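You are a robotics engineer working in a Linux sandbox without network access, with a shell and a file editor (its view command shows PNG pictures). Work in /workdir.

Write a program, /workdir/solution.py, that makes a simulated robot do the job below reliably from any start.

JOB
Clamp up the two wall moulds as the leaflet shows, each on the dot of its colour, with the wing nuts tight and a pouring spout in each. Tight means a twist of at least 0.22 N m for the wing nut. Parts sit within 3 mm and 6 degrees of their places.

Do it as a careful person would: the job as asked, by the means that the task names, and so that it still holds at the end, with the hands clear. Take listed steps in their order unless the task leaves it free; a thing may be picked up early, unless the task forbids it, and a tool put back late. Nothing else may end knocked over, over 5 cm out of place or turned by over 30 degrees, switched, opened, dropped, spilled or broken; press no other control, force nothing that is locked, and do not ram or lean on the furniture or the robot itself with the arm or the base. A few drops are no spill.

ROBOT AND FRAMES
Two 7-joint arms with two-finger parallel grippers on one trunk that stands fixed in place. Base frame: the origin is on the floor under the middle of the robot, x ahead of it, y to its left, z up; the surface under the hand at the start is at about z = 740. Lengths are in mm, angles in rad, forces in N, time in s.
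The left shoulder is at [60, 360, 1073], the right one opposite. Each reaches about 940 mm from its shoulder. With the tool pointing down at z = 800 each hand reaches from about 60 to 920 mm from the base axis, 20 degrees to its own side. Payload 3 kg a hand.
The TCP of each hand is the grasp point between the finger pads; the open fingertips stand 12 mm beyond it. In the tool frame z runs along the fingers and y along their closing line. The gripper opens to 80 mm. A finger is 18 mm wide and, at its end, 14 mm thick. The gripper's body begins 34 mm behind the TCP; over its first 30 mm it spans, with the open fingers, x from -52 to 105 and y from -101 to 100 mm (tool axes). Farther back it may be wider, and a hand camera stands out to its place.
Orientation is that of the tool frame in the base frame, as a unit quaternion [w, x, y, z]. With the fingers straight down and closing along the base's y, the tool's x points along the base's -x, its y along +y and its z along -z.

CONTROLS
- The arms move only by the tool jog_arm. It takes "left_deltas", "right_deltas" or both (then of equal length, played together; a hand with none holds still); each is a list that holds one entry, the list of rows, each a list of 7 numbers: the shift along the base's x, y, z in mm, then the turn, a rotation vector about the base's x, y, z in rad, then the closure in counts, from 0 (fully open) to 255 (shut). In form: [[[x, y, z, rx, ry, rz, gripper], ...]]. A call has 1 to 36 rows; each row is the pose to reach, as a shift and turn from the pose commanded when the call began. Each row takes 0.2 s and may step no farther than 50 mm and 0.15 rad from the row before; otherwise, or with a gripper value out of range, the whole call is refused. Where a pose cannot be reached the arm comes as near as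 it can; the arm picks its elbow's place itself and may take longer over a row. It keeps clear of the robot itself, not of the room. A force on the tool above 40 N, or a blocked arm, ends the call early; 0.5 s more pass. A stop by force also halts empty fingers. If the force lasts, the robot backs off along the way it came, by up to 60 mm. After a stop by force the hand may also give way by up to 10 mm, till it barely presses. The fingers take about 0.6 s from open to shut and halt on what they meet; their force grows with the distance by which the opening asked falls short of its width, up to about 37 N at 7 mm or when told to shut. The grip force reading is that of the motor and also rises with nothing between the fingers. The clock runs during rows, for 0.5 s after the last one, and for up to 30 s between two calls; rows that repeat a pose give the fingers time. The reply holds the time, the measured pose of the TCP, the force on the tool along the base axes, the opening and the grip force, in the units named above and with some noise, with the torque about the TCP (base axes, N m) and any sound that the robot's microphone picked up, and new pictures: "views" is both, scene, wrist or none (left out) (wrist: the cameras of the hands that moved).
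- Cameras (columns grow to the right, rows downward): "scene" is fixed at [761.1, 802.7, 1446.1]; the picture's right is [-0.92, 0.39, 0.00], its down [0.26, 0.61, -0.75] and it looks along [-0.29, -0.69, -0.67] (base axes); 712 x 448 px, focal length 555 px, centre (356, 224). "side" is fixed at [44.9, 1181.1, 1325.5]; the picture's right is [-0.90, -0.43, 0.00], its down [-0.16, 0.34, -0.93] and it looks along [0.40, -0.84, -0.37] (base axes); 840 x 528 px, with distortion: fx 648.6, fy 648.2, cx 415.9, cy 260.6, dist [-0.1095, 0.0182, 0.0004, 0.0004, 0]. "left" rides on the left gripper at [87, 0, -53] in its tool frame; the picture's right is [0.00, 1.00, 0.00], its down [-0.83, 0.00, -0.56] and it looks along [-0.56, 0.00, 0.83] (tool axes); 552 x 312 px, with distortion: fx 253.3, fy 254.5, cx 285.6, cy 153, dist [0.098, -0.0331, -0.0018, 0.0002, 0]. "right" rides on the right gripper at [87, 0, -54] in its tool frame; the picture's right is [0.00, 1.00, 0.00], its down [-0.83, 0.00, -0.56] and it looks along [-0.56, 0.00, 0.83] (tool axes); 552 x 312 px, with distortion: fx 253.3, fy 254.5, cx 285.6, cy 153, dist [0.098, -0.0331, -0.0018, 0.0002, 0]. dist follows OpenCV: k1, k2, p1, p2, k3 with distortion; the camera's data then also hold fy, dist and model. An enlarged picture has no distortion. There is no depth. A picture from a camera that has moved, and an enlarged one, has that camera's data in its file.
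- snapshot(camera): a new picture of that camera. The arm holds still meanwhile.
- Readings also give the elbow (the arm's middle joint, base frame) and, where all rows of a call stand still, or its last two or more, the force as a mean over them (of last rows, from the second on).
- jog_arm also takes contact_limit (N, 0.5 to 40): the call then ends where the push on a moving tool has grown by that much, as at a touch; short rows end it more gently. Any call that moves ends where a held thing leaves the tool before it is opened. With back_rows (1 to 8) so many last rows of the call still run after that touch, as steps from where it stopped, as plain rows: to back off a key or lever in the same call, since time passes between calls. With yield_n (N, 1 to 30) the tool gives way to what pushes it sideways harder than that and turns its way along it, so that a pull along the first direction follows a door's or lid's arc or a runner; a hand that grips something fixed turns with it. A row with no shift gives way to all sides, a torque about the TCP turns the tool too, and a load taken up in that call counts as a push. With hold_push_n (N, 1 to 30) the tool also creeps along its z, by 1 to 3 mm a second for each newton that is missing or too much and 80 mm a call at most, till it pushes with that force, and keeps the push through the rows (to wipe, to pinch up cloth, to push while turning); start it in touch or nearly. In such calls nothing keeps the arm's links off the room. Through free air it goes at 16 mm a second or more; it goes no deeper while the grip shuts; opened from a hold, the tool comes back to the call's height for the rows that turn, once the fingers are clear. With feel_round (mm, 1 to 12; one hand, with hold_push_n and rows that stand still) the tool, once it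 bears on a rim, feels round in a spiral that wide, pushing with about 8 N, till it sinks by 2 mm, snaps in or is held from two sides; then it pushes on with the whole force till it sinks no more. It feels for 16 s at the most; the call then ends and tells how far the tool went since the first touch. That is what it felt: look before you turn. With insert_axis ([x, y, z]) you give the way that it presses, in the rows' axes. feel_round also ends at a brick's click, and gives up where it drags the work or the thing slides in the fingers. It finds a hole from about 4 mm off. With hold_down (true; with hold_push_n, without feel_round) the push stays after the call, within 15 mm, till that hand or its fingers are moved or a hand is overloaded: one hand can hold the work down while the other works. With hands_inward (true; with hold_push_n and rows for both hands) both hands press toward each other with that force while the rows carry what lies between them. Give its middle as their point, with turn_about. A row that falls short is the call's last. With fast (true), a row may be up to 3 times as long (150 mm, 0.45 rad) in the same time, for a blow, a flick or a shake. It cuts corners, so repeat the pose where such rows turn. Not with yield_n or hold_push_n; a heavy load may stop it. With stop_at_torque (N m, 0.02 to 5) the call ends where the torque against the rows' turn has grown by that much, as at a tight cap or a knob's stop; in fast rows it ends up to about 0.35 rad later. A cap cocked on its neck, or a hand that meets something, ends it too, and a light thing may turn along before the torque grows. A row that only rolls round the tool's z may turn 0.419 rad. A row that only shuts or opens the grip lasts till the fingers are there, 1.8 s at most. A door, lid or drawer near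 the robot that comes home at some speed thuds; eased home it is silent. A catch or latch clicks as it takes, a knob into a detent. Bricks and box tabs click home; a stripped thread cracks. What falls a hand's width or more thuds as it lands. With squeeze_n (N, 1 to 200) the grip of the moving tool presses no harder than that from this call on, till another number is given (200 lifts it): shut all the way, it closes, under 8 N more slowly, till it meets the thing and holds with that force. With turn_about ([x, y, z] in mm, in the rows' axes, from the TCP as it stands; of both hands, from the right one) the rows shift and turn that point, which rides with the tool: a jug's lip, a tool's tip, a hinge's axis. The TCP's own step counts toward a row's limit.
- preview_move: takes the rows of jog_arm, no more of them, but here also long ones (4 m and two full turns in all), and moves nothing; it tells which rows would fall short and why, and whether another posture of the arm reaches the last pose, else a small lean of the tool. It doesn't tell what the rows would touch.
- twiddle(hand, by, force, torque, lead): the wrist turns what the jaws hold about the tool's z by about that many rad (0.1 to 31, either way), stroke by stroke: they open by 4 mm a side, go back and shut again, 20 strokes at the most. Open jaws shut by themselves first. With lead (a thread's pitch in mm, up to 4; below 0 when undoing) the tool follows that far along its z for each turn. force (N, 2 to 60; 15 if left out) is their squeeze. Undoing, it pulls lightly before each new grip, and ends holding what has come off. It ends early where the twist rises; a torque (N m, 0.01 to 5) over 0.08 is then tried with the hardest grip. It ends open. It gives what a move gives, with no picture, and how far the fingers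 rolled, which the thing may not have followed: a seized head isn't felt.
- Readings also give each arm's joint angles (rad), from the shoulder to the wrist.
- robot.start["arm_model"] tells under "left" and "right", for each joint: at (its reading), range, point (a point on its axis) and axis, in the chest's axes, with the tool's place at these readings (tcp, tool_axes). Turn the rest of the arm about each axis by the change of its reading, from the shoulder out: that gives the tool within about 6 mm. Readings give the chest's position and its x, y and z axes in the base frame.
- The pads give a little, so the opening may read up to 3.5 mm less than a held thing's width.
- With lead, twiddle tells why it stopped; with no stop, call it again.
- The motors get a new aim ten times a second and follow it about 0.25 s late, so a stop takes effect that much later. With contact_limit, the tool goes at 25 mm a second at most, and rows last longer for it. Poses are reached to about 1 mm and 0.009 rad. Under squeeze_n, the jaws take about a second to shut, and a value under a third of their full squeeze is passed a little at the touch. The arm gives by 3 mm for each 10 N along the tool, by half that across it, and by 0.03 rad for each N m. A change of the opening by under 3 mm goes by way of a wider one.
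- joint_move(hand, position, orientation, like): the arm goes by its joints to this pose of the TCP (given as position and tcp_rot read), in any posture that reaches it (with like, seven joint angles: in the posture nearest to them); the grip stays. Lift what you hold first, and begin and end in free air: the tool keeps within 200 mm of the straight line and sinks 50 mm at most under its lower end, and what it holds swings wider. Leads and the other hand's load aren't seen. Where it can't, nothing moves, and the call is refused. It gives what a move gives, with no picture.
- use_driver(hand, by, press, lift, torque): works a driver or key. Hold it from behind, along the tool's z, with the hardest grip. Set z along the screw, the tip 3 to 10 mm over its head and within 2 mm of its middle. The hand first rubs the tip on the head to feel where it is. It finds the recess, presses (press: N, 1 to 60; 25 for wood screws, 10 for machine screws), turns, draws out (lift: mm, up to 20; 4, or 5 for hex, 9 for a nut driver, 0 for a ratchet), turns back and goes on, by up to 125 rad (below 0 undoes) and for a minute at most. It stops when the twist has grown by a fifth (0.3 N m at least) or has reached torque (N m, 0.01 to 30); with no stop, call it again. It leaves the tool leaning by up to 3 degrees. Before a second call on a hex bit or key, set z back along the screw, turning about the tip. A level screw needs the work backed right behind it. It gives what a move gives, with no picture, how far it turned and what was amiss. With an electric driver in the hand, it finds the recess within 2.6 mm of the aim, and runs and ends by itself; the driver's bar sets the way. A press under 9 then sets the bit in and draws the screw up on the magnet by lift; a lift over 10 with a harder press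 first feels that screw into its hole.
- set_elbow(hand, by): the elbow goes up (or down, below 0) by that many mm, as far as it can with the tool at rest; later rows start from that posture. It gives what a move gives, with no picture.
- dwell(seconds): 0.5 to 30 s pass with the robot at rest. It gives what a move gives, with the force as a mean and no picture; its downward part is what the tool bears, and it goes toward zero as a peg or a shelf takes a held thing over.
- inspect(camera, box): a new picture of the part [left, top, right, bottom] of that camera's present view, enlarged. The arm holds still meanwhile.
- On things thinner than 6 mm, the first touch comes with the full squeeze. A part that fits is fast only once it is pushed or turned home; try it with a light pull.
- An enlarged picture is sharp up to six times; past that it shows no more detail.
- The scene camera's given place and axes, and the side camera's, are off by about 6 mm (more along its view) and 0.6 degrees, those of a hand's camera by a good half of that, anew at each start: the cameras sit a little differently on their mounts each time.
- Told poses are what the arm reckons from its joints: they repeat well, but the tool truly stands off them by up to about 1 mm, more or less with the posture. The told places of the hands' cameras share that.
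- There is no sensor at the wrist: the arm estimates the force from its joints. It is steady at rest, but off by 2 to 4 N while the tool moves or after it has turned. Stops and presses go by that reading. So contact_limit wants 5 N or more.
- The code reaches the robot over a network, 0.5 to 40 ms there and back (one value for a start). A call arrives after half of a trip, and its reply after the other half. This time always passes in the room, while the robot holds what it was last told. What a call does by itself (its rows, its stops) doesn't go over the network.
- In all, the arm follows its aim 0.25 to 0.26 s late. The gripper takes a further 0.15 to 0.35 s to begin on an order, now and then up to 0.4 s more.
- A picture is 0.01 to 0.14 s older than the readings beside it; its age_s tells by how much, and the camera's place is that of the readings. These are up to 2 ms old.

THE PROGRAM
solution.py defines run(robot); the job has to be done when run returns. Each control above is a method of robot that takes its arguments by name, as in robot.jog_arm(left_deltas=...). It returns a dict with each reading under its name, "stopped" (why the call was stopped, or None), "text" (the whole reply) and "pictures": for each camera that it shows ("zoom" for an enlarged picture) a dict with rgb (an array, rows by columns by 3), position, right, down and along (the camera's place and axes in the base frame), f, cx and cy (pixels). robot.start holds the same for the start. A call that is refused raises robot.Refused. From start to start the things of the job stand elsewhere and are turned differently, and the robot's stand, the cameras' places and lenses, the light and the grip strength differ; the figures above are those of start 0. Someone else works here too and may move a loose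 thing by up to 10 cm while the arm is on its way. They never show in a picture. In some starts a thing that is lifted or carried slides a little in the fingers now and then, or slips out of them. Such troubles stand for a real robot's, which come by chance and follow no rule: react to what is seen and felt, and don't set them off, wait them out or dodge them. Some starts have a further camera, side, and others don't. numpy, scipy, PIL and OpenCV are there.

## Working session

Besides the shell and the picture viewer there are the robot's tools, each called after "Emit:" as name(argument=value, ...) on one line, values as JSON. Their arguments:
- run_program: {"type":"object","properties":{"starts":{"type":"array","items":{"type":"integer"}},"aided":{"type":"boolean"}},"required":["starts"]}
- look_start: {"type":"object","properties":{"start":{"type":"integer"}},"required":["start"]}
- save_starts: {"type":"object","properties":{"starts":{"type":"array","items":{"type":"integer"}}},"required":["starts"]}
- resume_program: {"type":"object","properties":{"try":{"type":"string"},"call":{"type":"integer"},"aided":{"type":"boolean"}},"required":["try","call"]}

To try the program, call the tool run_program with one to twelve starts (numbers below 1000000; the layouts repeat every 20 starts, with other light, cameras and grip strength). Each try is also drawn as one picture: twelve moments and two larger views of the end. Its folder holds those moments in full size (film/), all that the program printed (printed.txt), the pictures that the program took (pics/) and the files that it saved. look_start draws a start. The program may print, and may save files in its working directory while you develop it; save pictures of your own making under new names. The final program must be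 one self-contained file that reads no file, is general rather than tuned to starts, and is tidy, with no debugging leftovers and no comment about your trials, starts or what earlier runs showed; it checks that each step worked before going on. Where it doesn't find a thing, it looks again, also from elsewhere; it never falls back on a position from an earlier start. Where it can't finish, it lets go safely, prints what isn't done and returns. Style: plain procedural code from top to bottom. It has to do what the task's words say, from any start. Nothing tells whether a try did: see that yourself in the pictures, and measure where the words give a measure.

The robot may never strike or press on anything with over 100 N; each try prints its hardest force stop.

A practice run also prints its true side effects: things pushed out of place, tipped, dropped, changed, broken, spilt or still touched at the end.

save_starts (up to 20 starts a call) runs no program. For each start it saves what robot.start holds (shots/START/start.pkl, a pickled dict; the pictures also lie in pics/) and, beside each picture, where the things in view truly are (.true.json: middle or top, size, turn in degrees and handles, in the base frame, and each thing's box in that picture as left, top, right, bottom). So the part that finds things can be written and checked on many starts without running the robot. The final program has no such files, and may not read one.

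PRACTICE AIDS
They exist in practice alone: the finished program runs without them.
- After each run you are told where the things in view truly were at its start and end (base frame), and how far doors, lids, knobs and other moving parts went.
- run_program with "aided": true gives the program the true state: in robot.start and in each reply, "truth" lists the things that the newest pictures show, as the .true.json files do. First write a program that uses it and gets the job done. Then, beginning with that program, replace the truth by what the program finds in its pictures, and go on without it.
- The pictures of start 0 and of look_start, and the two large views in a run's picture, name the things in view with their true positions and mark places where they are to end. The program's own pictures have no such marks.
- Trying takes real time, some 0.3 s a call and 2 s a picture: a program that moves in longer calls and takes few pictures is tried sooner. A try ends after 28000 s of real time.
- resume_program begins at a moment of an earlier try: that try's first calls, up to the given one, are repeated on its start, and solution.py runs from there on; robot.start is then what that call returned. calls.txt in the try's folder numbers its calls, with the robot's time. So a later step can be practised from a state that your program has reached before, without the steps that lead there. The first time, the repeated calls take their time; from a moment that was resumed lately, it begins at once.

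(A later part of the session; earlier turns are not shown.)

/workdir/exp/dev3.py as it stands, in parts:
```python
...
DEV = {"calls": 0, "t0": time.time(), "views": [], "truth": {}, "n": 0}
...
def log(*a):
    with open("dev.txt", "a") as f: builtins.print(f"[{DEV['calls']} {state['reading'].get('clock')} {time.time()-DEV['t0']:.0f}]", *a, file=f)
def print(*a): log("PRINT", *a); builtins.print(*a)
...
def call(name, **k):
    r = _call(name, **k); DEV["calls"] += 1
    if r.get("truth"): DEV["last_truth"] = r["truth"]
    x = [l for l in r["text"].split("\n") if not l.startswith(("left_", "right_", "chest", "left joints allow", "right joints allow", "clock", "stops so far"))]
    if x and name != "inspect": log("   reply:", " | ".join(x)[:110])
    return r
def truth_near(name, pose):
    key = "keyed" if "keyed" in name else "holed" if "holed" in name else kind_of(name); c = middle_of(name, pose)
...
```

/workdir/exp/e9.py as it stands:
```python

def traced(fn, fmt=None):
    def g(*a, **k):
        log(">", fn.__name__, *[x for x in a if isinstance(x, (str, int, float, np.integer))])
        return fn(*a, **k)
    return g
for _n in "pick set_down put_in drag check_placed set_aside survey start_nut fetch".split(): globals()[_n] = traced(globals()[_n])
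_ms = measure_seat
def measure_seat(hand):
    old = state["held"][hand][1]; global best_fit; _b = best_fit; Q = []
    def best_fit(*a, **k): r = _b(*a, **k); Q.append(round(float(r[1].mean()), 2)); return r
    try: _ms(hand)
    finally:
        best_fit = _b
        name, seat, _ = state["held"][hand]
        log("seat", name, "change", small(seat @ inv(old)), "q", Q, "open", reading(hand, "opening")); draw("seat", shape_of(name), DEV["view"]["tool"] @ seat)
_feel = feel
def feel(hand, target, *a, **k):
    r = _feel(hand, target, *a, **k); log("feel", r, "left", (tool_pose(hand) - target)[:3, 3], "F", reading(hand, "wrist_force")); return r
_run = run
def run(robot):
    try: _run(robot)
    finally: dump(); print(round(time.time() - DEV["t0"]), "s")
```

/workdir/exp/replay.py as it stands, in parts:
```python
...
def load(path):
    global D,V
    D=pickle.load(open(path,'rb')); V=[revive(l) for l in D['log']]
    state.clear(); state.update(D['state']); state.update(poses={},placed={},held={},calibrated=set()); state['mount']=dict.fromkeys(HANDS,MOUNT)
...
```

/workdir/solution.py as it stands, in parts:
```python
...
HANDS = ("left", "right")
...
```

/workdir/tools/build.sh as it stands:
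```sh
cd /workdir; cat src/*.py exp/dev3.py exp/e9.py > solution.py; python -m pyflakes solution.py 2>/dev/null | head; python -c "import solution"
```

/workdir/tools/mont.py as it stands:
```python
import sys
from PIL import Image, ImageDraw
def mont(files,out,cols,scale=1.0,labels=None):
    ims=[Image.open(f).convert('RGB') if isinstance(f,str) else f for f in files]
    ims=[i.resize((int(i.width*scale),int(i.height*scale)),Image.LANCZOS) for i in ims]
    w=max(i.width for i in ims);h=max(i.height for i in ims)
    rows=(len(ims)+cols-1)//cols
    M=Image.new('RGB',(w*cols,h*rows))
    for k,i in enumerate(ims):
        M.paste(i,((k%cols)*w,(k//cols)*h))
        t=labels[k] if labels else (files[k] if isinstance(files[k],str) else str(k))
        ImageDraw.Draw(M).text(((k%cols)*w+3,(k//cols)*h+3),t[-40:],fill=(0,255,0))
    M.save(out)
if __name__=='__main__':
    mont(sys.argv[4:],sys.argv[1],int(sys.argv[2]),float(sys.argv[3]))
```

View /workdir/runs/016_start9/film.png

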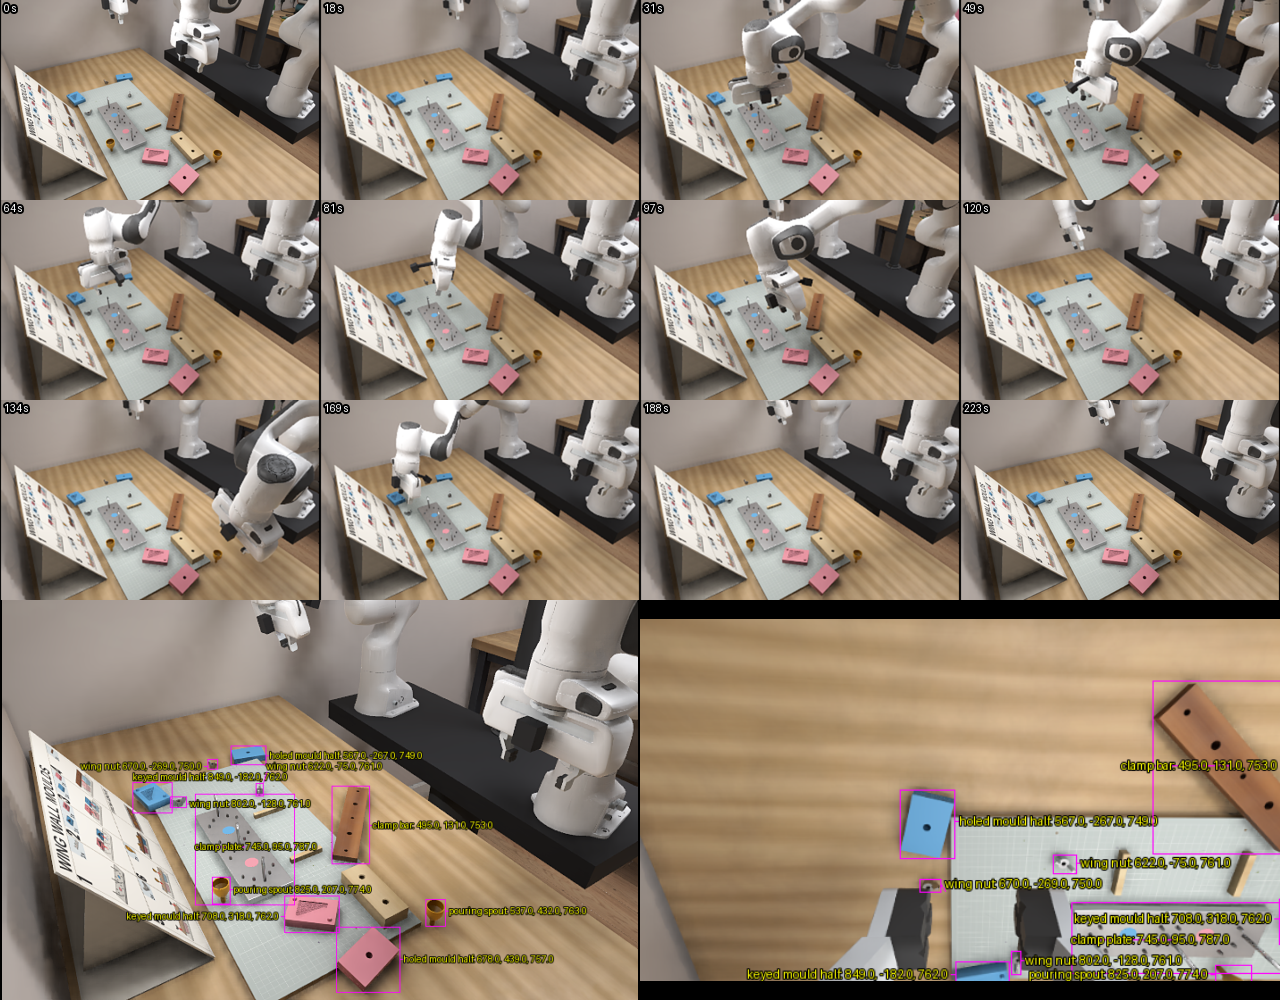

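```bash
cd /workdir && cat runs/016_start9/printed.txt | cut -c1-400; sed -n 20,36p runs/016_start9/dev.txt | cut -c1-250; ls runs/016_start9/pics | tail -20; ls runs/016_start9/film; cat tools/off.py; cat exp/replay.py exp/plan1.py
```

```text
Trouble: the nut 2 is no longer where it was
Trouble: the right hand was stopped on its way (stopped in row 11 (right hand): the arm was blocked (forearm on something outside); the commanded pose is now the measured one)
Trouble: the right hand was stopped on its way (stopped in row 10 (right hand): the arm was blocked; the commanded pose is now the measured one)
Trouble: the right hand was stopped on its way (stopped in row 10 (right hand): the arm was blocked (forearm on something outside); the commanded pose is now the measured one)
304 s
Traceback (most recent call last):
  File "solution.py", line 1688, in run
    try: _run(robot)
         ~~~~^^^^^^^
  File "solution.py", line 1622, in run
    travel(hand, PARK[hand])
    ~~~~~~^^^^^^^^^^^^^^^^^^
  File "solution.py", line 747, in travel
    raise Trouble(f"the {hand} hand was stopped on its way ({state['reading']['stopped']})")
<run_path>.Trouble: the right hand was stopped on its way (stopped in row 3 (right hand): the arm was blocked (forearm on something outside); the commanded pose is now the measured one)
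[95 161.8 239] > pick right nut 2 23
[98 170.7 247] REJECT last_look nut 2 [835.  -36.3 752.7] yaw 15.9 tilt 8.0 q 0.11/248 ERR [2.3 2.6 1.6] 9.9 8.0
[98 170.7 247] PRINT Trouble: the nut 2 is no longer where it was
[98 170.7 247] > survey
[111 188.5 265]    reply: the right forearm leant on something, up to 66 N | hardest press of base, trunk or arm so far: 43 N | stopped 
[111 188.5 265] PRINT Trouble: the right hand was stopped on its way (stopped in row 11 (right hand): the arm was blocked (forearm on something outside); the commanded pose is now the measured one)
[111 188.5 265] > survey
[112 189.9 267]    reply: hardest press of base, trunk or arm so far: 43 N
[114 192.0 269]    reply: hardest press of base, trunk or arm so far: 43 N
[116 193.8 272]    reply: hardest press of base, trunk or arm so far: 43 N
[118 196.5 275]    reply: hardest press of base, trunk or arm so far: 43 N
[120 198.2 277]    reply: hardest press of base, trunk or arm so far: 43 N
[122 200.1 280]    reply: hardest press of base, trunk or arm so far: 43 N
[124 204.1 284]    reply: the right forearm leant on something, up to 129 N | hardest press of base, trunk or arm so far: 124 N | stoppe
[124 204.1 284] PRINT Trouble: the right hand was stopped on its way (stopped in row 10 (right hand): the arm was blocked; the commanded pose is now the measured one)
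[124 204.1 284] > survey
[125 205.7 286]    reply: hardest press of base, trunk or arm so far: 124 N
142_zoom.json
142_zoom.png
144_zoom.json
144_zoom.png
146_zoom.json
146_zoom.png
149_zoom.json
149_zoom.png
152_zoom.json
152_zoom.png
154_zoom.json
154_zoom.png
156_zoom.json
156_zoom.png
159_zoom.json
159_zoom.png
161_zoom.json
161_zoom.png
163_zoom.json
163_zoom.png
00_0s.png
01_18s.png
02_31s.png
03_49s.png
04_64s.png
05_81s.png
06_97s.png
07_120s.png
08_134s.png
09_169s.png
10_188s.png
11_223s.png
import sys,pickle,numpy as np,cv2,glob,json
sys.path.insert(0,'/workdir/tools')
from mont import mont
from PIL import Image
np.set_printoptions(precision=3,suppress=True,linewidth=170)
for f in sorted(glob.glob('/workdir/src/*.py')): exec(compile(open(f).read(),f,'exec'))
state['mount']={h:MOUNT.copy() for h in HANDS}
def logview(l):
    state['reading']=l['r']; v=make_view(l['hand'],l['pic']); v['tag']=l['tag']; return v
def overlay(view,things,sc=2,others=()):
    im=cv2.resize(view['rgb'],None,fx=sc,fy=sc,interpolation=cv2.INTER_CUBIC)
    for shape,pose in things:
        ch=seen_edges(view,shape,pose,others)
        for u in project(view,apply(pose,shape['points'][ch])):
            cv2.circle(im,tuple(np.round(((u+.5)*sc-.5)*16).astype(int).tolist()),12,(0,255,0),-1,cv2.LINE_AA,4)
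    return Image.fromarray(im)
def rectify(view,pose,x0,x1,y0,y1,res,grid=10):
    X,Y=np.meshgrid(np.arange(x0,x1,1/res),np.arange(y1,y0,-1/res))
    im=sample(view['rgb'],project(view,apply(pose,np.dstack([X,Y,0*X])))).copy()
    ov=im.copy()
    for x in range(int(np.ceil(x0/grid))*grid,int(x1),grid):
        cv2.line(ov,(round((x-x0)*res),0),(round((x-x0)*res),9999),(0,255,0),1); cv2.putText(im,str(x),(round((x-x0)*res),22),0,.4,(255,255,0))
    for y in range(int(np.ceil(y0/grid))*grid,int(y1),grid):
        cv2.line(ov,(0,round((y1-y)*res)),(9999,round((y1-y)*res)),(0,255,0),1); cv2.putText(im,str(y),(0,round((y1-y)*res)),0,.4,(255,255,0))
    return Image.fromarray(cv2.addWeighted(im,.75,ov,.25,0))
def show(pose): return f"{pose[:3,3].round(2)} yaw {np.degrees(yaw_of(pose)):.2f} tilt {np.degrees(tilt_of(pose)):.2f}"
def revive(l):
    state['reading']={l['hand']+'_opening':l['opening']}; c=l['tool']@MOUNT
    v=make_view(l['hand'],{'rgb':l['rgb'],'position':c[:3,3],'right':c[:3,0],'down':c[:3,1],'along':c[:3,2],'f':l['f'],'cx':l['centre'][0]+.5,'cy':l['centre'][1]+.5})
    v['tag']=l.get('tag'); v['c']=l.get('c'); return v
def survey_log(s):
    d=pickle.load(open(f'/workdir/runs/{"011" if s<10 else "012"}_start{s}/log.pkl','rb'))
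    return [revive(l) for l in d['log']],d['truth']
exec(open('/workdir/tools/off.py').read())
import time,os
def truth_near(name, pose):
    key = "keyed" if "keyed" in name else "holed" if "holed" in name else kind_of(name); c = middle_of(name, pose)
    C = [t for t in D['truth'] if key in t["name"] and "tilt" in t]
    if not C: return ""
    t = min(C, key=lambda t: norm(c - t["centre"]))
    return f"ERR {(c - t['centre']).round(1)} {wrap(np.degrees(yaw_of(pose)) - t['yaw'], 360 if key in ('keyed', 'plate') else 180):.1f} {np.degrees(tilt_of(pose)) - t['tilt']:.1f}"
def load(path):
    global D,V
    D=pickle.load(open(path,'rb')); V=[revive(l) for l in D['log']]
    state.clear(); state.update(D['state']); state.update(poses={},placed={},held={},calibrated=set()); state['mount']=dict.fromkeys(HANDS,MOUNT)
def look(hand,point,distance,half,yaw=0,lean=0,side=0):
    f=sys._getframe(1)
    while f.f_code.co_name in ('<listcomp>','look_twice'): f=f.f_back
    tag=f.f_code.co_name
    if tag in('calibrate','survey'):
        C=[v for v in V if v['tag'] in (tag,'<listcomp>' if tag=='survey' else 0) and not v.get('used') and (v['hand']==hand or tag=='survey')]
        if not C: return []
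        C[0]['used']=1; LAST[:]=C[:1]; return C[:1]
    C=[v for v in V if v['tag']==tag and norm((v['c']-point)[:2])<20]
    k=int(side*SIDE[hand]<0); C=sorted(C,key=lambda v:norm((v['c']-point)[:2]).round(1))[k:k+1]; LAST[:]=C or LAST
    if not C: print('   no logged view at',point)
    return C
LAST=[]
_accept=accept
def accept(name,fits,least):
    ok=_accept(name,fits,least)
    if fits:
        b=max(fits,key=merit); print(f'{time.time()-T0:5.1f}',"accept" if ok else "REJECT", name, show(b[0]), f"q {b[1].mean():.2f}/{len(b[1])}", truth_near(name, b[0]))
        if LAST and name in PLACES: IMS.append(overlay(LAST[0],[(shape_of(name),b[0])],1))
    return ok
IMS=[];T0=time.time()
if __name__=='__main__' and len(sys.argv)>2:
    for s in sys.argv[2:]:
        print('==',s); T0=time.time(); load(f'runs/{sys.argv[1]}_start{s}/log.pkl')
        try: survey()
        except Trouble as e: print(e)
        print('missing',missing(PLACES))
    mont(IMS,'view/a.png',5,.7)
import time; t0=time.time()
exec(open('/workdir/tools/off.py').read())
print('import',time.time()-t0,{k:len(g[0]) for k,g in GRASPS.items()})
for s in sys.argv[1:]:
    D=pickle.load(open(glob.glob(f'runs/01[56]_start{s}/log.pkl')[0],'rb')); state.clear(); state.update(D['state'])
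    out=[]
    for name in PLACES: state['poses'][name]=settled(name,state['poses'][name])
    early={n:graspable(n,obstacles(n)) for n in PLACES}
    for name in PLACES:
        t0=time.time(); r=plan(name); tag=''.join(w[0] for w in name.split()); G=GRASPS[kind_of(name)]
        if r is None: out.append(f"{tag}:NONE(now {graspable(name,obstacles(name))} early {early[name]})")
        elif r[2]: 
            out.append(f'\n    {tag}:')
            for it in range(5):
                if not r or not r[2]: break
                T=state['poses'][name]@G[0][r[1]]; k=[r[1]]
                c=grasp_costs(r[2][0],(G[0][k],G[1][k],0),obstacles(name))[0][HANDS.index(r[0]),:,0]+r[2][1]; P=r[2][0][c.argmin()]
                out.append(f"{r[0][0]} w{G[1][r[1]]:.0f} tilt {180-np.degrees(tilt_of(T)):.0f} > {180-np.degrees(tilt_of(P@G[0][r[1]])):.0f} part {np.degrees(tilt_of(P)):.0f} at {P[:3,3].round()} ({time.time()-t0:.0f}s);")
                state['poses'][name]=settled(name,levelled(name,P)); r=plan(name)
        state['placed'][name]=PLACES[name]@shift(z=-6*('nut' in name)); state['poses'][name]=state['poses']['plate']@state['placed'][name]
    print(s,' '.join(out))
```

```bash
cd /workdir && python - <<'E'
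import re
s=open('exp/dev3.py').read()
s=s.replace('''    if r.get("truth"): DEV["last_truth"] = r["truth"]
''','''    if r.get("truth"): DEV["last_truth"] = r["truth"]
    for h in HANDS:
        if f"{h}_deltas" in k or k.get("hand") == h:
            with open("joints.txt", "a") as f: builtins.print(DEV["calls"], name, h, *r[h + "_position"], *r[h + "_tcp_rot"], *r[h + "_joint angles"], *r[h + "_elbow"], file=f)
''')
open('exp/dev3.py','w').write(s)
E
cat > exp/e10.py <<'E'

_travel = travel
def travel(hand, target):
    try: _travel(hand, target)
    except Trouble as t:
        log("STOP", t)
        r = call("set_elbow", hand=hand, by=300); log(r["text"])
        raise SystemExit
E
cat src/*.py exp/dev3.py exp/e9.py exp/e10.py > solution.py; python - <<'E'
import pickle
d=pickle.load(open('/workdir/runs/016_start9/log.pkl','rb'))
print(d['state']['arms']['right'])
import glob
print(glob.glob('/workdir/shots/*')[:3])
s=pickle.load(open('/workdir/shots/9/start.pkl','rb'))
print(s['text'][:3000]); print(s['arm_model']['right'])
E
```

```text
{'at': array([ 2.00010e-01,  2.18200e-02,  7.73200e-02,  2.00469e+00,
       -1.75000e-03,  1.11544e+00,  2.76110e-01]), 'limits': array([[-2.71234,  2.71234],
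       [-1.57788,  1.57788],
       [-2.71234,  2.71234],
       [ 0.74   ,  2.88687],
       [-2.71234,  2.71234],
       [ 0.25   ,  2.97414],
       [-3.49774,  1.92694]]), 'tool': array([[-9.9999924e-01, -2.3000000e-03, -3.0000000e-04,  5.9728296e+02],
       [-2.3000000e-03,  9.9999924e-01, -1.2000000e-07, -2.0716112e+02],
       [ 3.0000000e-04,  0.0000000e+00, -1.0000000e+00,  1.0851000e+03],
       [ 0.0000000e+00,  0.0000000e+00,  0.0000000e+00,  1.0000000e+00]]), 'points': array([[  60.144  , -359.976  , 1072.9    ],
       [  60.144  , -359.976  , 1072.9    ],
       [  66.84344, -358.57332, 1388.8    ],
       [ 146.23444, -336.04156, 1387.     ],
       [ 512.69264, -231.39496, 1292.2    ],
       [ 512.69264, -231.39496, 1292.2    ],
       [ 597.28296, -207.16112, 1185.1    ]]), 'axes': array([[ 0.00000000e+00,  0.00000000e+00,  1.00000000e+00],
       [-1.99084290e-01,  9.79982370e-01,  0.00000000e+00],
       [ 2.12975110e-02,  4.30836443e-03,  9.99763899e-01],
       [-2.74088286e-01,  9.61703032e-01,  1.70002212e-03],
       [ 8.63403719e-01,  2.46846063e-01, -4.40001182e-01],
       [-2.74788749e-01,  9.61504619e-01,  1.00001496e-04],
       [-2.99999986e-04, -1.19999995e-07, -9.99999955e-01]])}
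['/workdir/shots/3', '/workdir/shots/8', '/workdir/shots/5']
clock: 0.0
left_position: [516.3, 229.0, 1024.9]
left_tcp_rot: [0.0, 0.0, 1.0, 0.0]
left_wrist_force: [0.0, 0.0, 0.0]
left_ft_torque: [0.0, 0.0, 0.0]
left_opening: 80.0
left_grip_force: 0.1
left_joint angles: [0.182, -0.161, 0.096, 2.381, 0.019, 0.923, 0.265]
left_elbow: [87.9, 346.9, 1398.0]
right_position: [597.3, -207.2, 1085.1]
right_tcp_rot: [0.0, -0.001, 1.0, 0.0]
right_wrist_force: [0.0, 0.0, 0.0]
right_ft_torque: [0.0, 0.0, 0.0]
right_opening: 80.0
right_grip_force: 0.1
right_joint angles: [0.201, 0.021, 0.077, 2.005, -0.002, 1.115, 0.276]
right_elbow: [145.9, -336.0, 1387.1]
chest position: [-0.0, 0.0, 1072.9]
chest axes: [[1.0, 0.0004, 0.0], [-0.0004, 1.0, 0.0], [0.0, 0.0, 1.0]]
{'at': [0.20001, 0.02182, 0.07732, 2.00469, -0.00175, 1.11544, 0.27611], 'range': [[-2.86234, 2.86234], [-1.72788, 1.72788], [-2.86234, 2.86234], [0.10472, 3.03687], [-2.86234, 2.86234], [-0.57596, 3.12414], [-3.64774, 2.07694]], 'point': [[60.0, -360.0, 0.0], [60.0, -360.0, 0.0], [66.7, -358.6, 315.9], [146.1, -336.1, 314.1], [512.6, -231.6, 219.3], [512.6, -231.6, 219.3], [597.2, -207.4, 112.2]], 'axis': [[0.0, 0.0, 1.0], [-0.1987, 0.9801, 0.0], [0.0213, 0.0043, 0.9998], [-0.2737, 0.9618, 0.0017], [0.8635, 0.2465, -0.44], [-0.2744, 0.9616, 0.0001], [-0.0003, 0.0, -1.0]], 'slides': [False, False, False, False, False, False, False], 'tcp': [597.2, -207.4, 12.2], 'tool_axes': [[-1.0, -0.0019, 0.0003], [-0.0019, 1.0, 0.0], [-0.0003, 0.0, -1.0]]}
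```

Emit:
run_program(starts=[9], aided=true)

```text
start 9: the program ran to its end; ended at 192 s after 107 calls; force stops 0; side effects: mould nut is still touched; picture: runs/017_start9/film.png
truly, at the start (base frame, mm): clamp plate middle [745.0, 95.0, 787.0], turned -90.0 degrees; keyed mould half middle [708.0, 318.0, 762.0], turned -40.0 degrees; holed mould half middle [678.0, 439.0, 757.0], turned -165.0 degrees; pouring spout middle [537.0, 432.0, 763.0], turned -40.0 degrees; keyed mould half middle [849.0, -182.0, 762.0], turned 101.0 degrees; holed mould half middle [567.0, -267.0, 749.0], turned -14.0 degrees; pouring spout middle [825.0, 207.0, 774.0], turned -135.0 degrees; clamp bar middle [495.0, 131.0, 753.0], turned -131.0 degrees; wing nut middle [832.0, -40.0, 761.0], turned 6.0 degrees; wing nut middle [622.0, -75.0, 761.0], turned 62.0 degrees; wing nut middle [670.0, -269.0, 750.0], turned -71.0 degrees; moulding work board middle [705.0, 95.0, 758.0], turned -90.0 degrees
truly, at the end (base frame, mm): clamp plate middle [745.0, 95.0, 787.0], turned -90.0 degrees; keyed mould half middle [708.0, 318.0, 762.0], turned -40.0 degrees; holed mould half middle [678.0, 439.0, 757.0], turned -165.0 degrees; pouring spout middle [537.0, 432.0, 763.0], turned -40.0 degrees; keyed mould half middle [849.0, -182.0, 762.0], turned 101.0 degrees; holed mould half middle [567.0, -267.0, 749.0], turned -14.0 degrees; pouring spout middle [825.0, 207.0, 774.0], turned -135.0 degrees; clamp bar middle [495.0, 131.0, 753.0], turned -131.0 degrees; wing nut middle [468.0, -385.0, 988.0], turned 1.0 degrees; wing nut middle [622.0, -75.0, 761.0], turned 62.0 degrees; wing nut middle [670.0, -269.0, 750.0], turned -71.0 degrees
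Trouble: the nut 2 cannot be put down as it sits in the fingers
181 s
```

```bash
cd /workdir && tail -32 runs/017_start9/dev.txt | cut -c1-250; awk '{printf "%s %s %s [%d %d %d] q:", $1,$2,$3,$4,$5,$6; for(i=11;i<=17;i++) printf " %.2f",$i; printf " elbow %d %d %d\n",$18,$19,$20}' runs/017_start9/joints.txt
```

```text
[98 174.4 164] accept last_look nut 2 [831.2 -38.8 752.1] yaw 6.4 tilt 0.4 q 0.87/214 ERR [-0.7  1.2  1.1] 0.4 0.4
[100 176.6 166] accept last_look nut 2 [831.6 -39.  752.1] yaw 6.2 tilt 0.2 q 0.86/239 ERR [-0.4  1.   1.1] 0.2 0.2
[102 180.2 168] feel False left [-0.01  0.02  0.11] F [-1.   0.9  0.3]
[105 184.3 174] seat nut 2 change [ 0.12  0.09 -1.69] [ 0.1  0.4 -0. ] q [0.89, 0.9] open 15.0
[105 184.3 174] > set_down right
[105 184.3 174] PRINT Trouble: the nut 2 cannot be put down as it sits in the fingers
[105 184.3 174] > survey
[106 190.2 180]    reply: the right forearm leant on something, up to 34 N | stopped in row 19 (right hand): the arm was blocked; the co
[106 190.2 180] STOP the right hand was stopped on its way (stopped in row 19 (right hand): the arm was blocked; the commanded pose is now the measured one)
[107 191.7 181]    reply: right hand out of reach, approached as far as the arm can: row 1
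[107 191.7 181] clock: 191.7
left_position: [399.9, 449.9, 1019.8]
left_tcp_rot: [0.0, 0.001, 1.0, 0.001]
left_wrist_force: [-1.4, -0.2, 1.7]
left_ft_torque: [-0.06, -0.22, -0.03]
left_opening: 80.0
left_grip_force: 0.1
left_joint angles: [-2.499, 0.834, 2.271, 2.707, -0.672, 1.15, 0.283]
left_elbow: [-60.8, 529.0, 1324.9]
right_position: [466.6, -385.0, 992.8]
right_tcp_rot: [0.023, -0.012, 1.0, -0.005]
right_wrist_force: [-1.8, 1.0, 0.6]
right_ft_torque: [-0.23, -0.23, 0.0]
right_opening: 15.0
right_grip_force: 27.4
right_joint angles: [-2.749, 0.372, 2.677, 2.656, -0.239, 0.791, 0.094]
right_elbow: [32.0, -411.8, 1394.0]
right hand out of reach, approached as far as the arm can: row 1
chest position: [-0.0, 0.1, 1072.9]
chest axes: [[1.0, 0.0, 0.0], [0.0, 1.0, -0.0001], [0.0, 0.0001, 1.0]]
stops so far: 1
[107 191.7 181] PRINT 181 s
1 jog_arm left [399 449 1020] q: -0.06 -0.56 -0.20 2.75 -0.13 0.95 -0.15 elbow -42 370 1383
2 jog_arm right [520 -290 1072] q: 0.12 0.06 0.01 1.94 0.06 1.63 0.11 elbow 162 -347 1383
4 jog_arm right [700 -289 1071] q: 0.09 0.75 0.00 0.91 0.05 1.98 0.10 elbow 335 -334 1247
6 jog_arm right [752 -301 1066] q: 0.08 0.55 -0.01 1.29 0.05 1.41 0.06 elbow 294 -342 1300
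8 jog_arm right [742 -51 1055] q: 0.29 0.70 0.12 1.10 0.14 1.34 0.30 elbow 311 -272 1262
10 jog_arm right [656 -13 1074] q: 0.37 0.74 0.15 0.95 0.14 1.75 0.47 elbow 309 -249 1253
12 jog_arm right [520 14 1071] q: 0.43 0.42 0.19 1.47 0.20 1.67 0.61 elbow 236 -261 1329
14 jog_arm right [400 -450 1019] q: -0.04 -0.56 -0.22 2.74 -0.14 0.96 -0.15 elbow -41 -373 1383
15 jog_arm left [520 319 1071] q: 0.11 0.06 -0.04 1.95 0.04 1.63 0.07 elbow 160 351 1384
17 jog_arm left [700 319 1071] q: 0.07 0.73 -0.04 0.94 0.05 1.97 0.05 elbow 333 343 1252
19 jog_arm left [751 326 1066] q: 0.07 0.54 -0.04 1.30 0.04 1.41 0.02 elbow 293 346 1302
21 jog_arm left [743 162 898] q: 0.39 0.69 -0.16 1.51 0.25 0.95 1.51 elbow 309 270 1264
23 jog_arm left [738 222 884] q: -0.01 0.65 0.18 1.66 0.26 0.82 -0.04 elbow 314 346 1275
25 jog_arm left [722 99 1012] q: 0.29 0.73 0.10 1.11 -0.00 1.49 0.37 elbow 317 274 1253
27 jog_arm left [753 98 884] q: 0.42 1.02 -0.01 0.92 -0.19 1.43 0.50 elbow 345 234 1166
29 jog_arm left [743 146 899] q: 0.10 0.75 0.29 1.44 -0.35 1.04 -1.10 elbow 329 308 1251
31 jog_arm left [694 127 987] q: 0.01 0.36 0.39 1.95 -0.81 0.58 -1.92 elbow 241 327 1342
33 jog_arm left [716 163 895] q: -0.08 0.58 0.41 1.84 -0.68 0.59 -2.11 elbow 297 346 1295
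35 jog_arm left [458 396 996] q: -0.32 -0.38 0.24 2.68 0.09 0.78 -0.69 elbow 26 328 1396
36 jog_arm left [400 450 1019] q: -0.45 -0.56 0.20 2.75 0.13 0.95 -0.36 elbow -22 300 1382
37 jog_arm right [744 33 898] q: 0.47 0.99 0.05 0.99 0.07 1.13 1.87 elbow 333 -215 1177
39 jog_arm right [740 -27 885] q: 0.12 0.84 0.38 1.40 -0.00 0.83 0.37 elbow 340 -295 1226
41 jog_arm right [692 74 1006] q: 0.40 0.85 0.31 0.98 -0.12 1.34 0.63 elbow 315 -223 1223
43 jog_arm right [724 74 886] q: 0.52 1.01 0.15 0.99 -0.30 1.10 0.79 elbow 323 -194 1171
45 jog_arm right [735 43 898] q: 0.34 1.02 0.40 0.99 -0.46 1.18 -0.87 elbow 341 -228 1174
47 jog_arm right [695 67 987] q: 0.28 0.68 0.50 1.46 -0.92 0.92 -1.75 elbow 295 -252 1271
49 jog_arm right [718 32 895] q: 0.19 0.86 0.52 1.38 -0.79 0.90 -1.90 elbow 332 -265 1224
51 jog_arm right [459 -360 996] q: -0.33 -0.39 0.35 2.68 0.14 0.79 -0.63 elbow 22 -317 1395
52 jog_arm right [400 -449 1020] q: -0.49 -0.57 0.24 2.75 0.16 0.96 -0.38 elbow -21 -295 1383
53 jog_arm left [702 272 918] q: -0.14 0.64 0.43 1.58 -0.53 1.25 0.50 elbow 311 360 1281
55 jog_arm left [703 366 917] q: -0.61 0.65 0.63 1.67 -0.09 1.09 -0.02 elbow 289 461 1283
57 jog_arm left [670 388 909] q: -0.34 0.50 0.41 1.82 -0.55 1.10 0.38 elbow 277 401 1313
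59 jog_arm left [670 484 910] q: -0.76 0.61 0.57 1.72 -0.07 1.11 -0.22 elbow 262 491 1293
61 jog_arm left [400 449 1019] q: -0.79 -0.63 0.53 2.74 0.37 1.00 -0.55 elbow -1 237 1369
62 jog_arm right [806 -139 910] q: 0.12 1.00 0.42 0.99 -0.64 1.27 0.62 elbow 361 -290 1179
64 jog_arm right [831 -231 912] q: -0.23 1.11 0.66 0.90 -0.27 1.28 0.16 elbow 375 -381 1154
66 jog_arm right [562 -220 906] q: -0.29 0.35 0.66 2.11 -0.50 1.08 0.70 elbow 236 -360 1347
68 jog_arm right [562 -316 906] q: -0.81 0.29 0.82 2.27 0.12 0.83 -0.10 elbow 202 -420 1360
70 jog_arm right [400 -449 1020] q: -0.86 -0.66 0.60 2.73 0.42 1.02 -0.59 elbow 5 -222 1364
71 jog_arm left [454 58 987] q: -1.16 -0.51 1.75 2.09 0.34 1.28 0.41 elbow 67 174 1340
73 jog_arm left [454 205 987] q: -0.72 -0.36 0.96 2.50 0.71 1.08 -0.24 elbow 53 265 1385
75 jog_arm left [538 394 899] q: -0.94 0.28 0.96 2.32 -0.66 0.95 0.51 elbow 192 427 1364
77 jog_arm left [537 477 900] q: -1.41 0.48 1.12 2.24 -0.23 0.94 -0.15 elbow 161 524 1337
79 jog_arm left [802 168 898] q: -0.04 1.01 0.61 1.10 -0.81 1.26 0.68 elbow 364 327 1184
81 jog_arm left [824 248 899] q: -0.36 1.15 0.84 0.99 -0.46 1.25 0.21 elbow 373 411 1150
83 jog_arm left [400 449 1019] q: -2.50 0.83 2.27 2.71 -0.67 1.15 0.28 elbow -60 528 1326
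84 jog_arm right [670 -226 899] q: -0.40 0.76 0.85 1.66 -0.79 1.34 0.74 elbow 321 -403 1265
86 jog_arm right [670 -310 899] q: -0.91 0.85 1.07 1.83 -0.49 1.04 0.31 elbow 277 -524 1253
88 jog_arm right [622 -29 899] q: -0.01 0.87 0.82 1.45 -0.73 1.45 0.96 elbow 338 -303 1233
90 jog_arm right [622 -113 900] q: -0.65 0.84 1.11 1.92 -0.53 0.89 0.64 elbow 312 -458 1256
92 jog_arm right [784 -15 896] q: 0.14 1.10 0.65 0.99 -0.88 1.18 0.87 elbow 361 -265 1158
94 jog_arm right [814 -86 896] q: -0.18 1.24 0.96 0.96 -0.60 1.14 0.42 elbow 381 -351 1129
96 jog_arm right [831 -39 849] q: 0.07 1.25 0.70 0.88 -0.87 0.98 0.60 elbow 375 -284 1112
97 jog_arm right [830 -39 849] q: 0.07 1.25 0.70 0.89 -0.87 0.98 0.60 elbow 375 -284 1112
99 jog_arm right [829 -39 790] q: 0.10 1.35 0.65 0.83 -0.87 0.91 0.59 elbow 376 -275 1078
101 jog_arm right [829 -39 790] q: 0.11 1.35 0.65 0.83 -0.87 0.91 0.60 elbow 376 -275 1078
102 jog_arm right [829 -39 765] q: 0.13 1.42 0.64 0.76 -0.86 0.90 0.58 elbow 372 -268 1056
103 jog_arm right [829 -39 765] q: 0.13 1.42 0.64 0.76 -0.87 0.90 0.58 elbow 372 -268 1056
104 jog_arm right [828 -39 850] q: 0.06 1.24 0.70 0.91 -0.88 0.97 0.61 elbow 375 -287 1115
106 jog_arm right [466 -385 993] q: -2.20 0.60 2.13 2.62 -0.65 0.93 0.40 elbow 32 -517 1357
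107 set_elbow right [466 -385 992] q: -2.75 0.37 2.68 2.66 -0.24 0.79 0.09 elbow 32 -411 1394
```

```bash
cd /workdir && python - <<'E'
import pickle,glob,json,numpy as np,cv2,sys
sys.path.insert(0,'tools')
from mont import mont
from PIL import Image
ims=[]
for s in range(20):
    st=pickle.load(open(f'shots/{s}/start.pkl','rb'))
    t=json.load(open(glob.glob(f'shots/{s}/pics/*scene.true.json')[0]))
    t=t if isinstance(t,list) else t.get('things',t)
    b=[x for x in t if 'board' in x['name']]
    print(s,[(x['centre'],x.get('yaw')) for x in b])
    p=st['pictures']['scene']
    X,Y=np.meshgrid(np.arange(1400,0,-4.),np.arange(900,-1100,-4.),indexing='ij')
    P=np.dstack([X,Y,0*X+740])-p['position']
    z=P@np.array(p['along']); u=p['cx']+p['f']*(P@np.array(p['right']))/z; v=p['cy']+p['f']*(P@np.array(p['down']))/z
    im=cv2.remap(p['rgb'],u.astype('f4'),v.astype('f4'),1)
    for y in range(-1000,900,200):
        cv2.line(im,((900-y)//4,0),((900-y)//4,999),(0,255,0) if y else (255,0,0),1)
    for x in range(0,1400,200): cv2.line(im,(0,(1400-x)//4),(999,(1400-x)//4),(0,255,0),1)
    cv2.putText(im,str(s),(5,30),0,1,(255,255,0),2)
    ims.append(Image.fromarray(im))
mont(ims,'view/a.png',4,.75)
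E
```

```text
0 [([655.0, 45.0, 758.0], -90.0)]
1 [([654.0, 49.0, 758.0], -91.0)]
2 [([655.0, 95.0, 758.0], -90.0)]
3 [([755.0, 95.0, 758.0], -90.0)]
4 [([655.0, -55.0, 758.0], -90.0)]
5 [([655.0, 45.0, 758.0], -90.0)]
6 [([705.0, -5.0, 758.0], -90.0)]
7 [([755.0, 45.0, 758.0], -90.0)]
8 [([655.0, -5.0, 758.0], -90.0)]
9 [([705.0, 95.0, 758.0], -90.0)]
10 [([655.0, 45.0, 758.0], -90.0)]
11 [([655.0, -5.0, 758.0], -90.0)]
12 [([705.0, 95.0, 758.0], -90.0)]
13 [([755.0, 45.0, 758.0], -90.0)]
14 [([655.0, 95.0, 758.0], -90.0)]
15 [([655.0, 45.0, 758.0], -90.0)]
16 [([655.0, 45.0, 758.0], -90.0)]
17 [([708.0, -2.0, 758.0], -90.0)]
18 [([705.0, 95.0, 758.0], -90.0)]
19 [([705.0, 45.0, 758.0], -90.0)]
```

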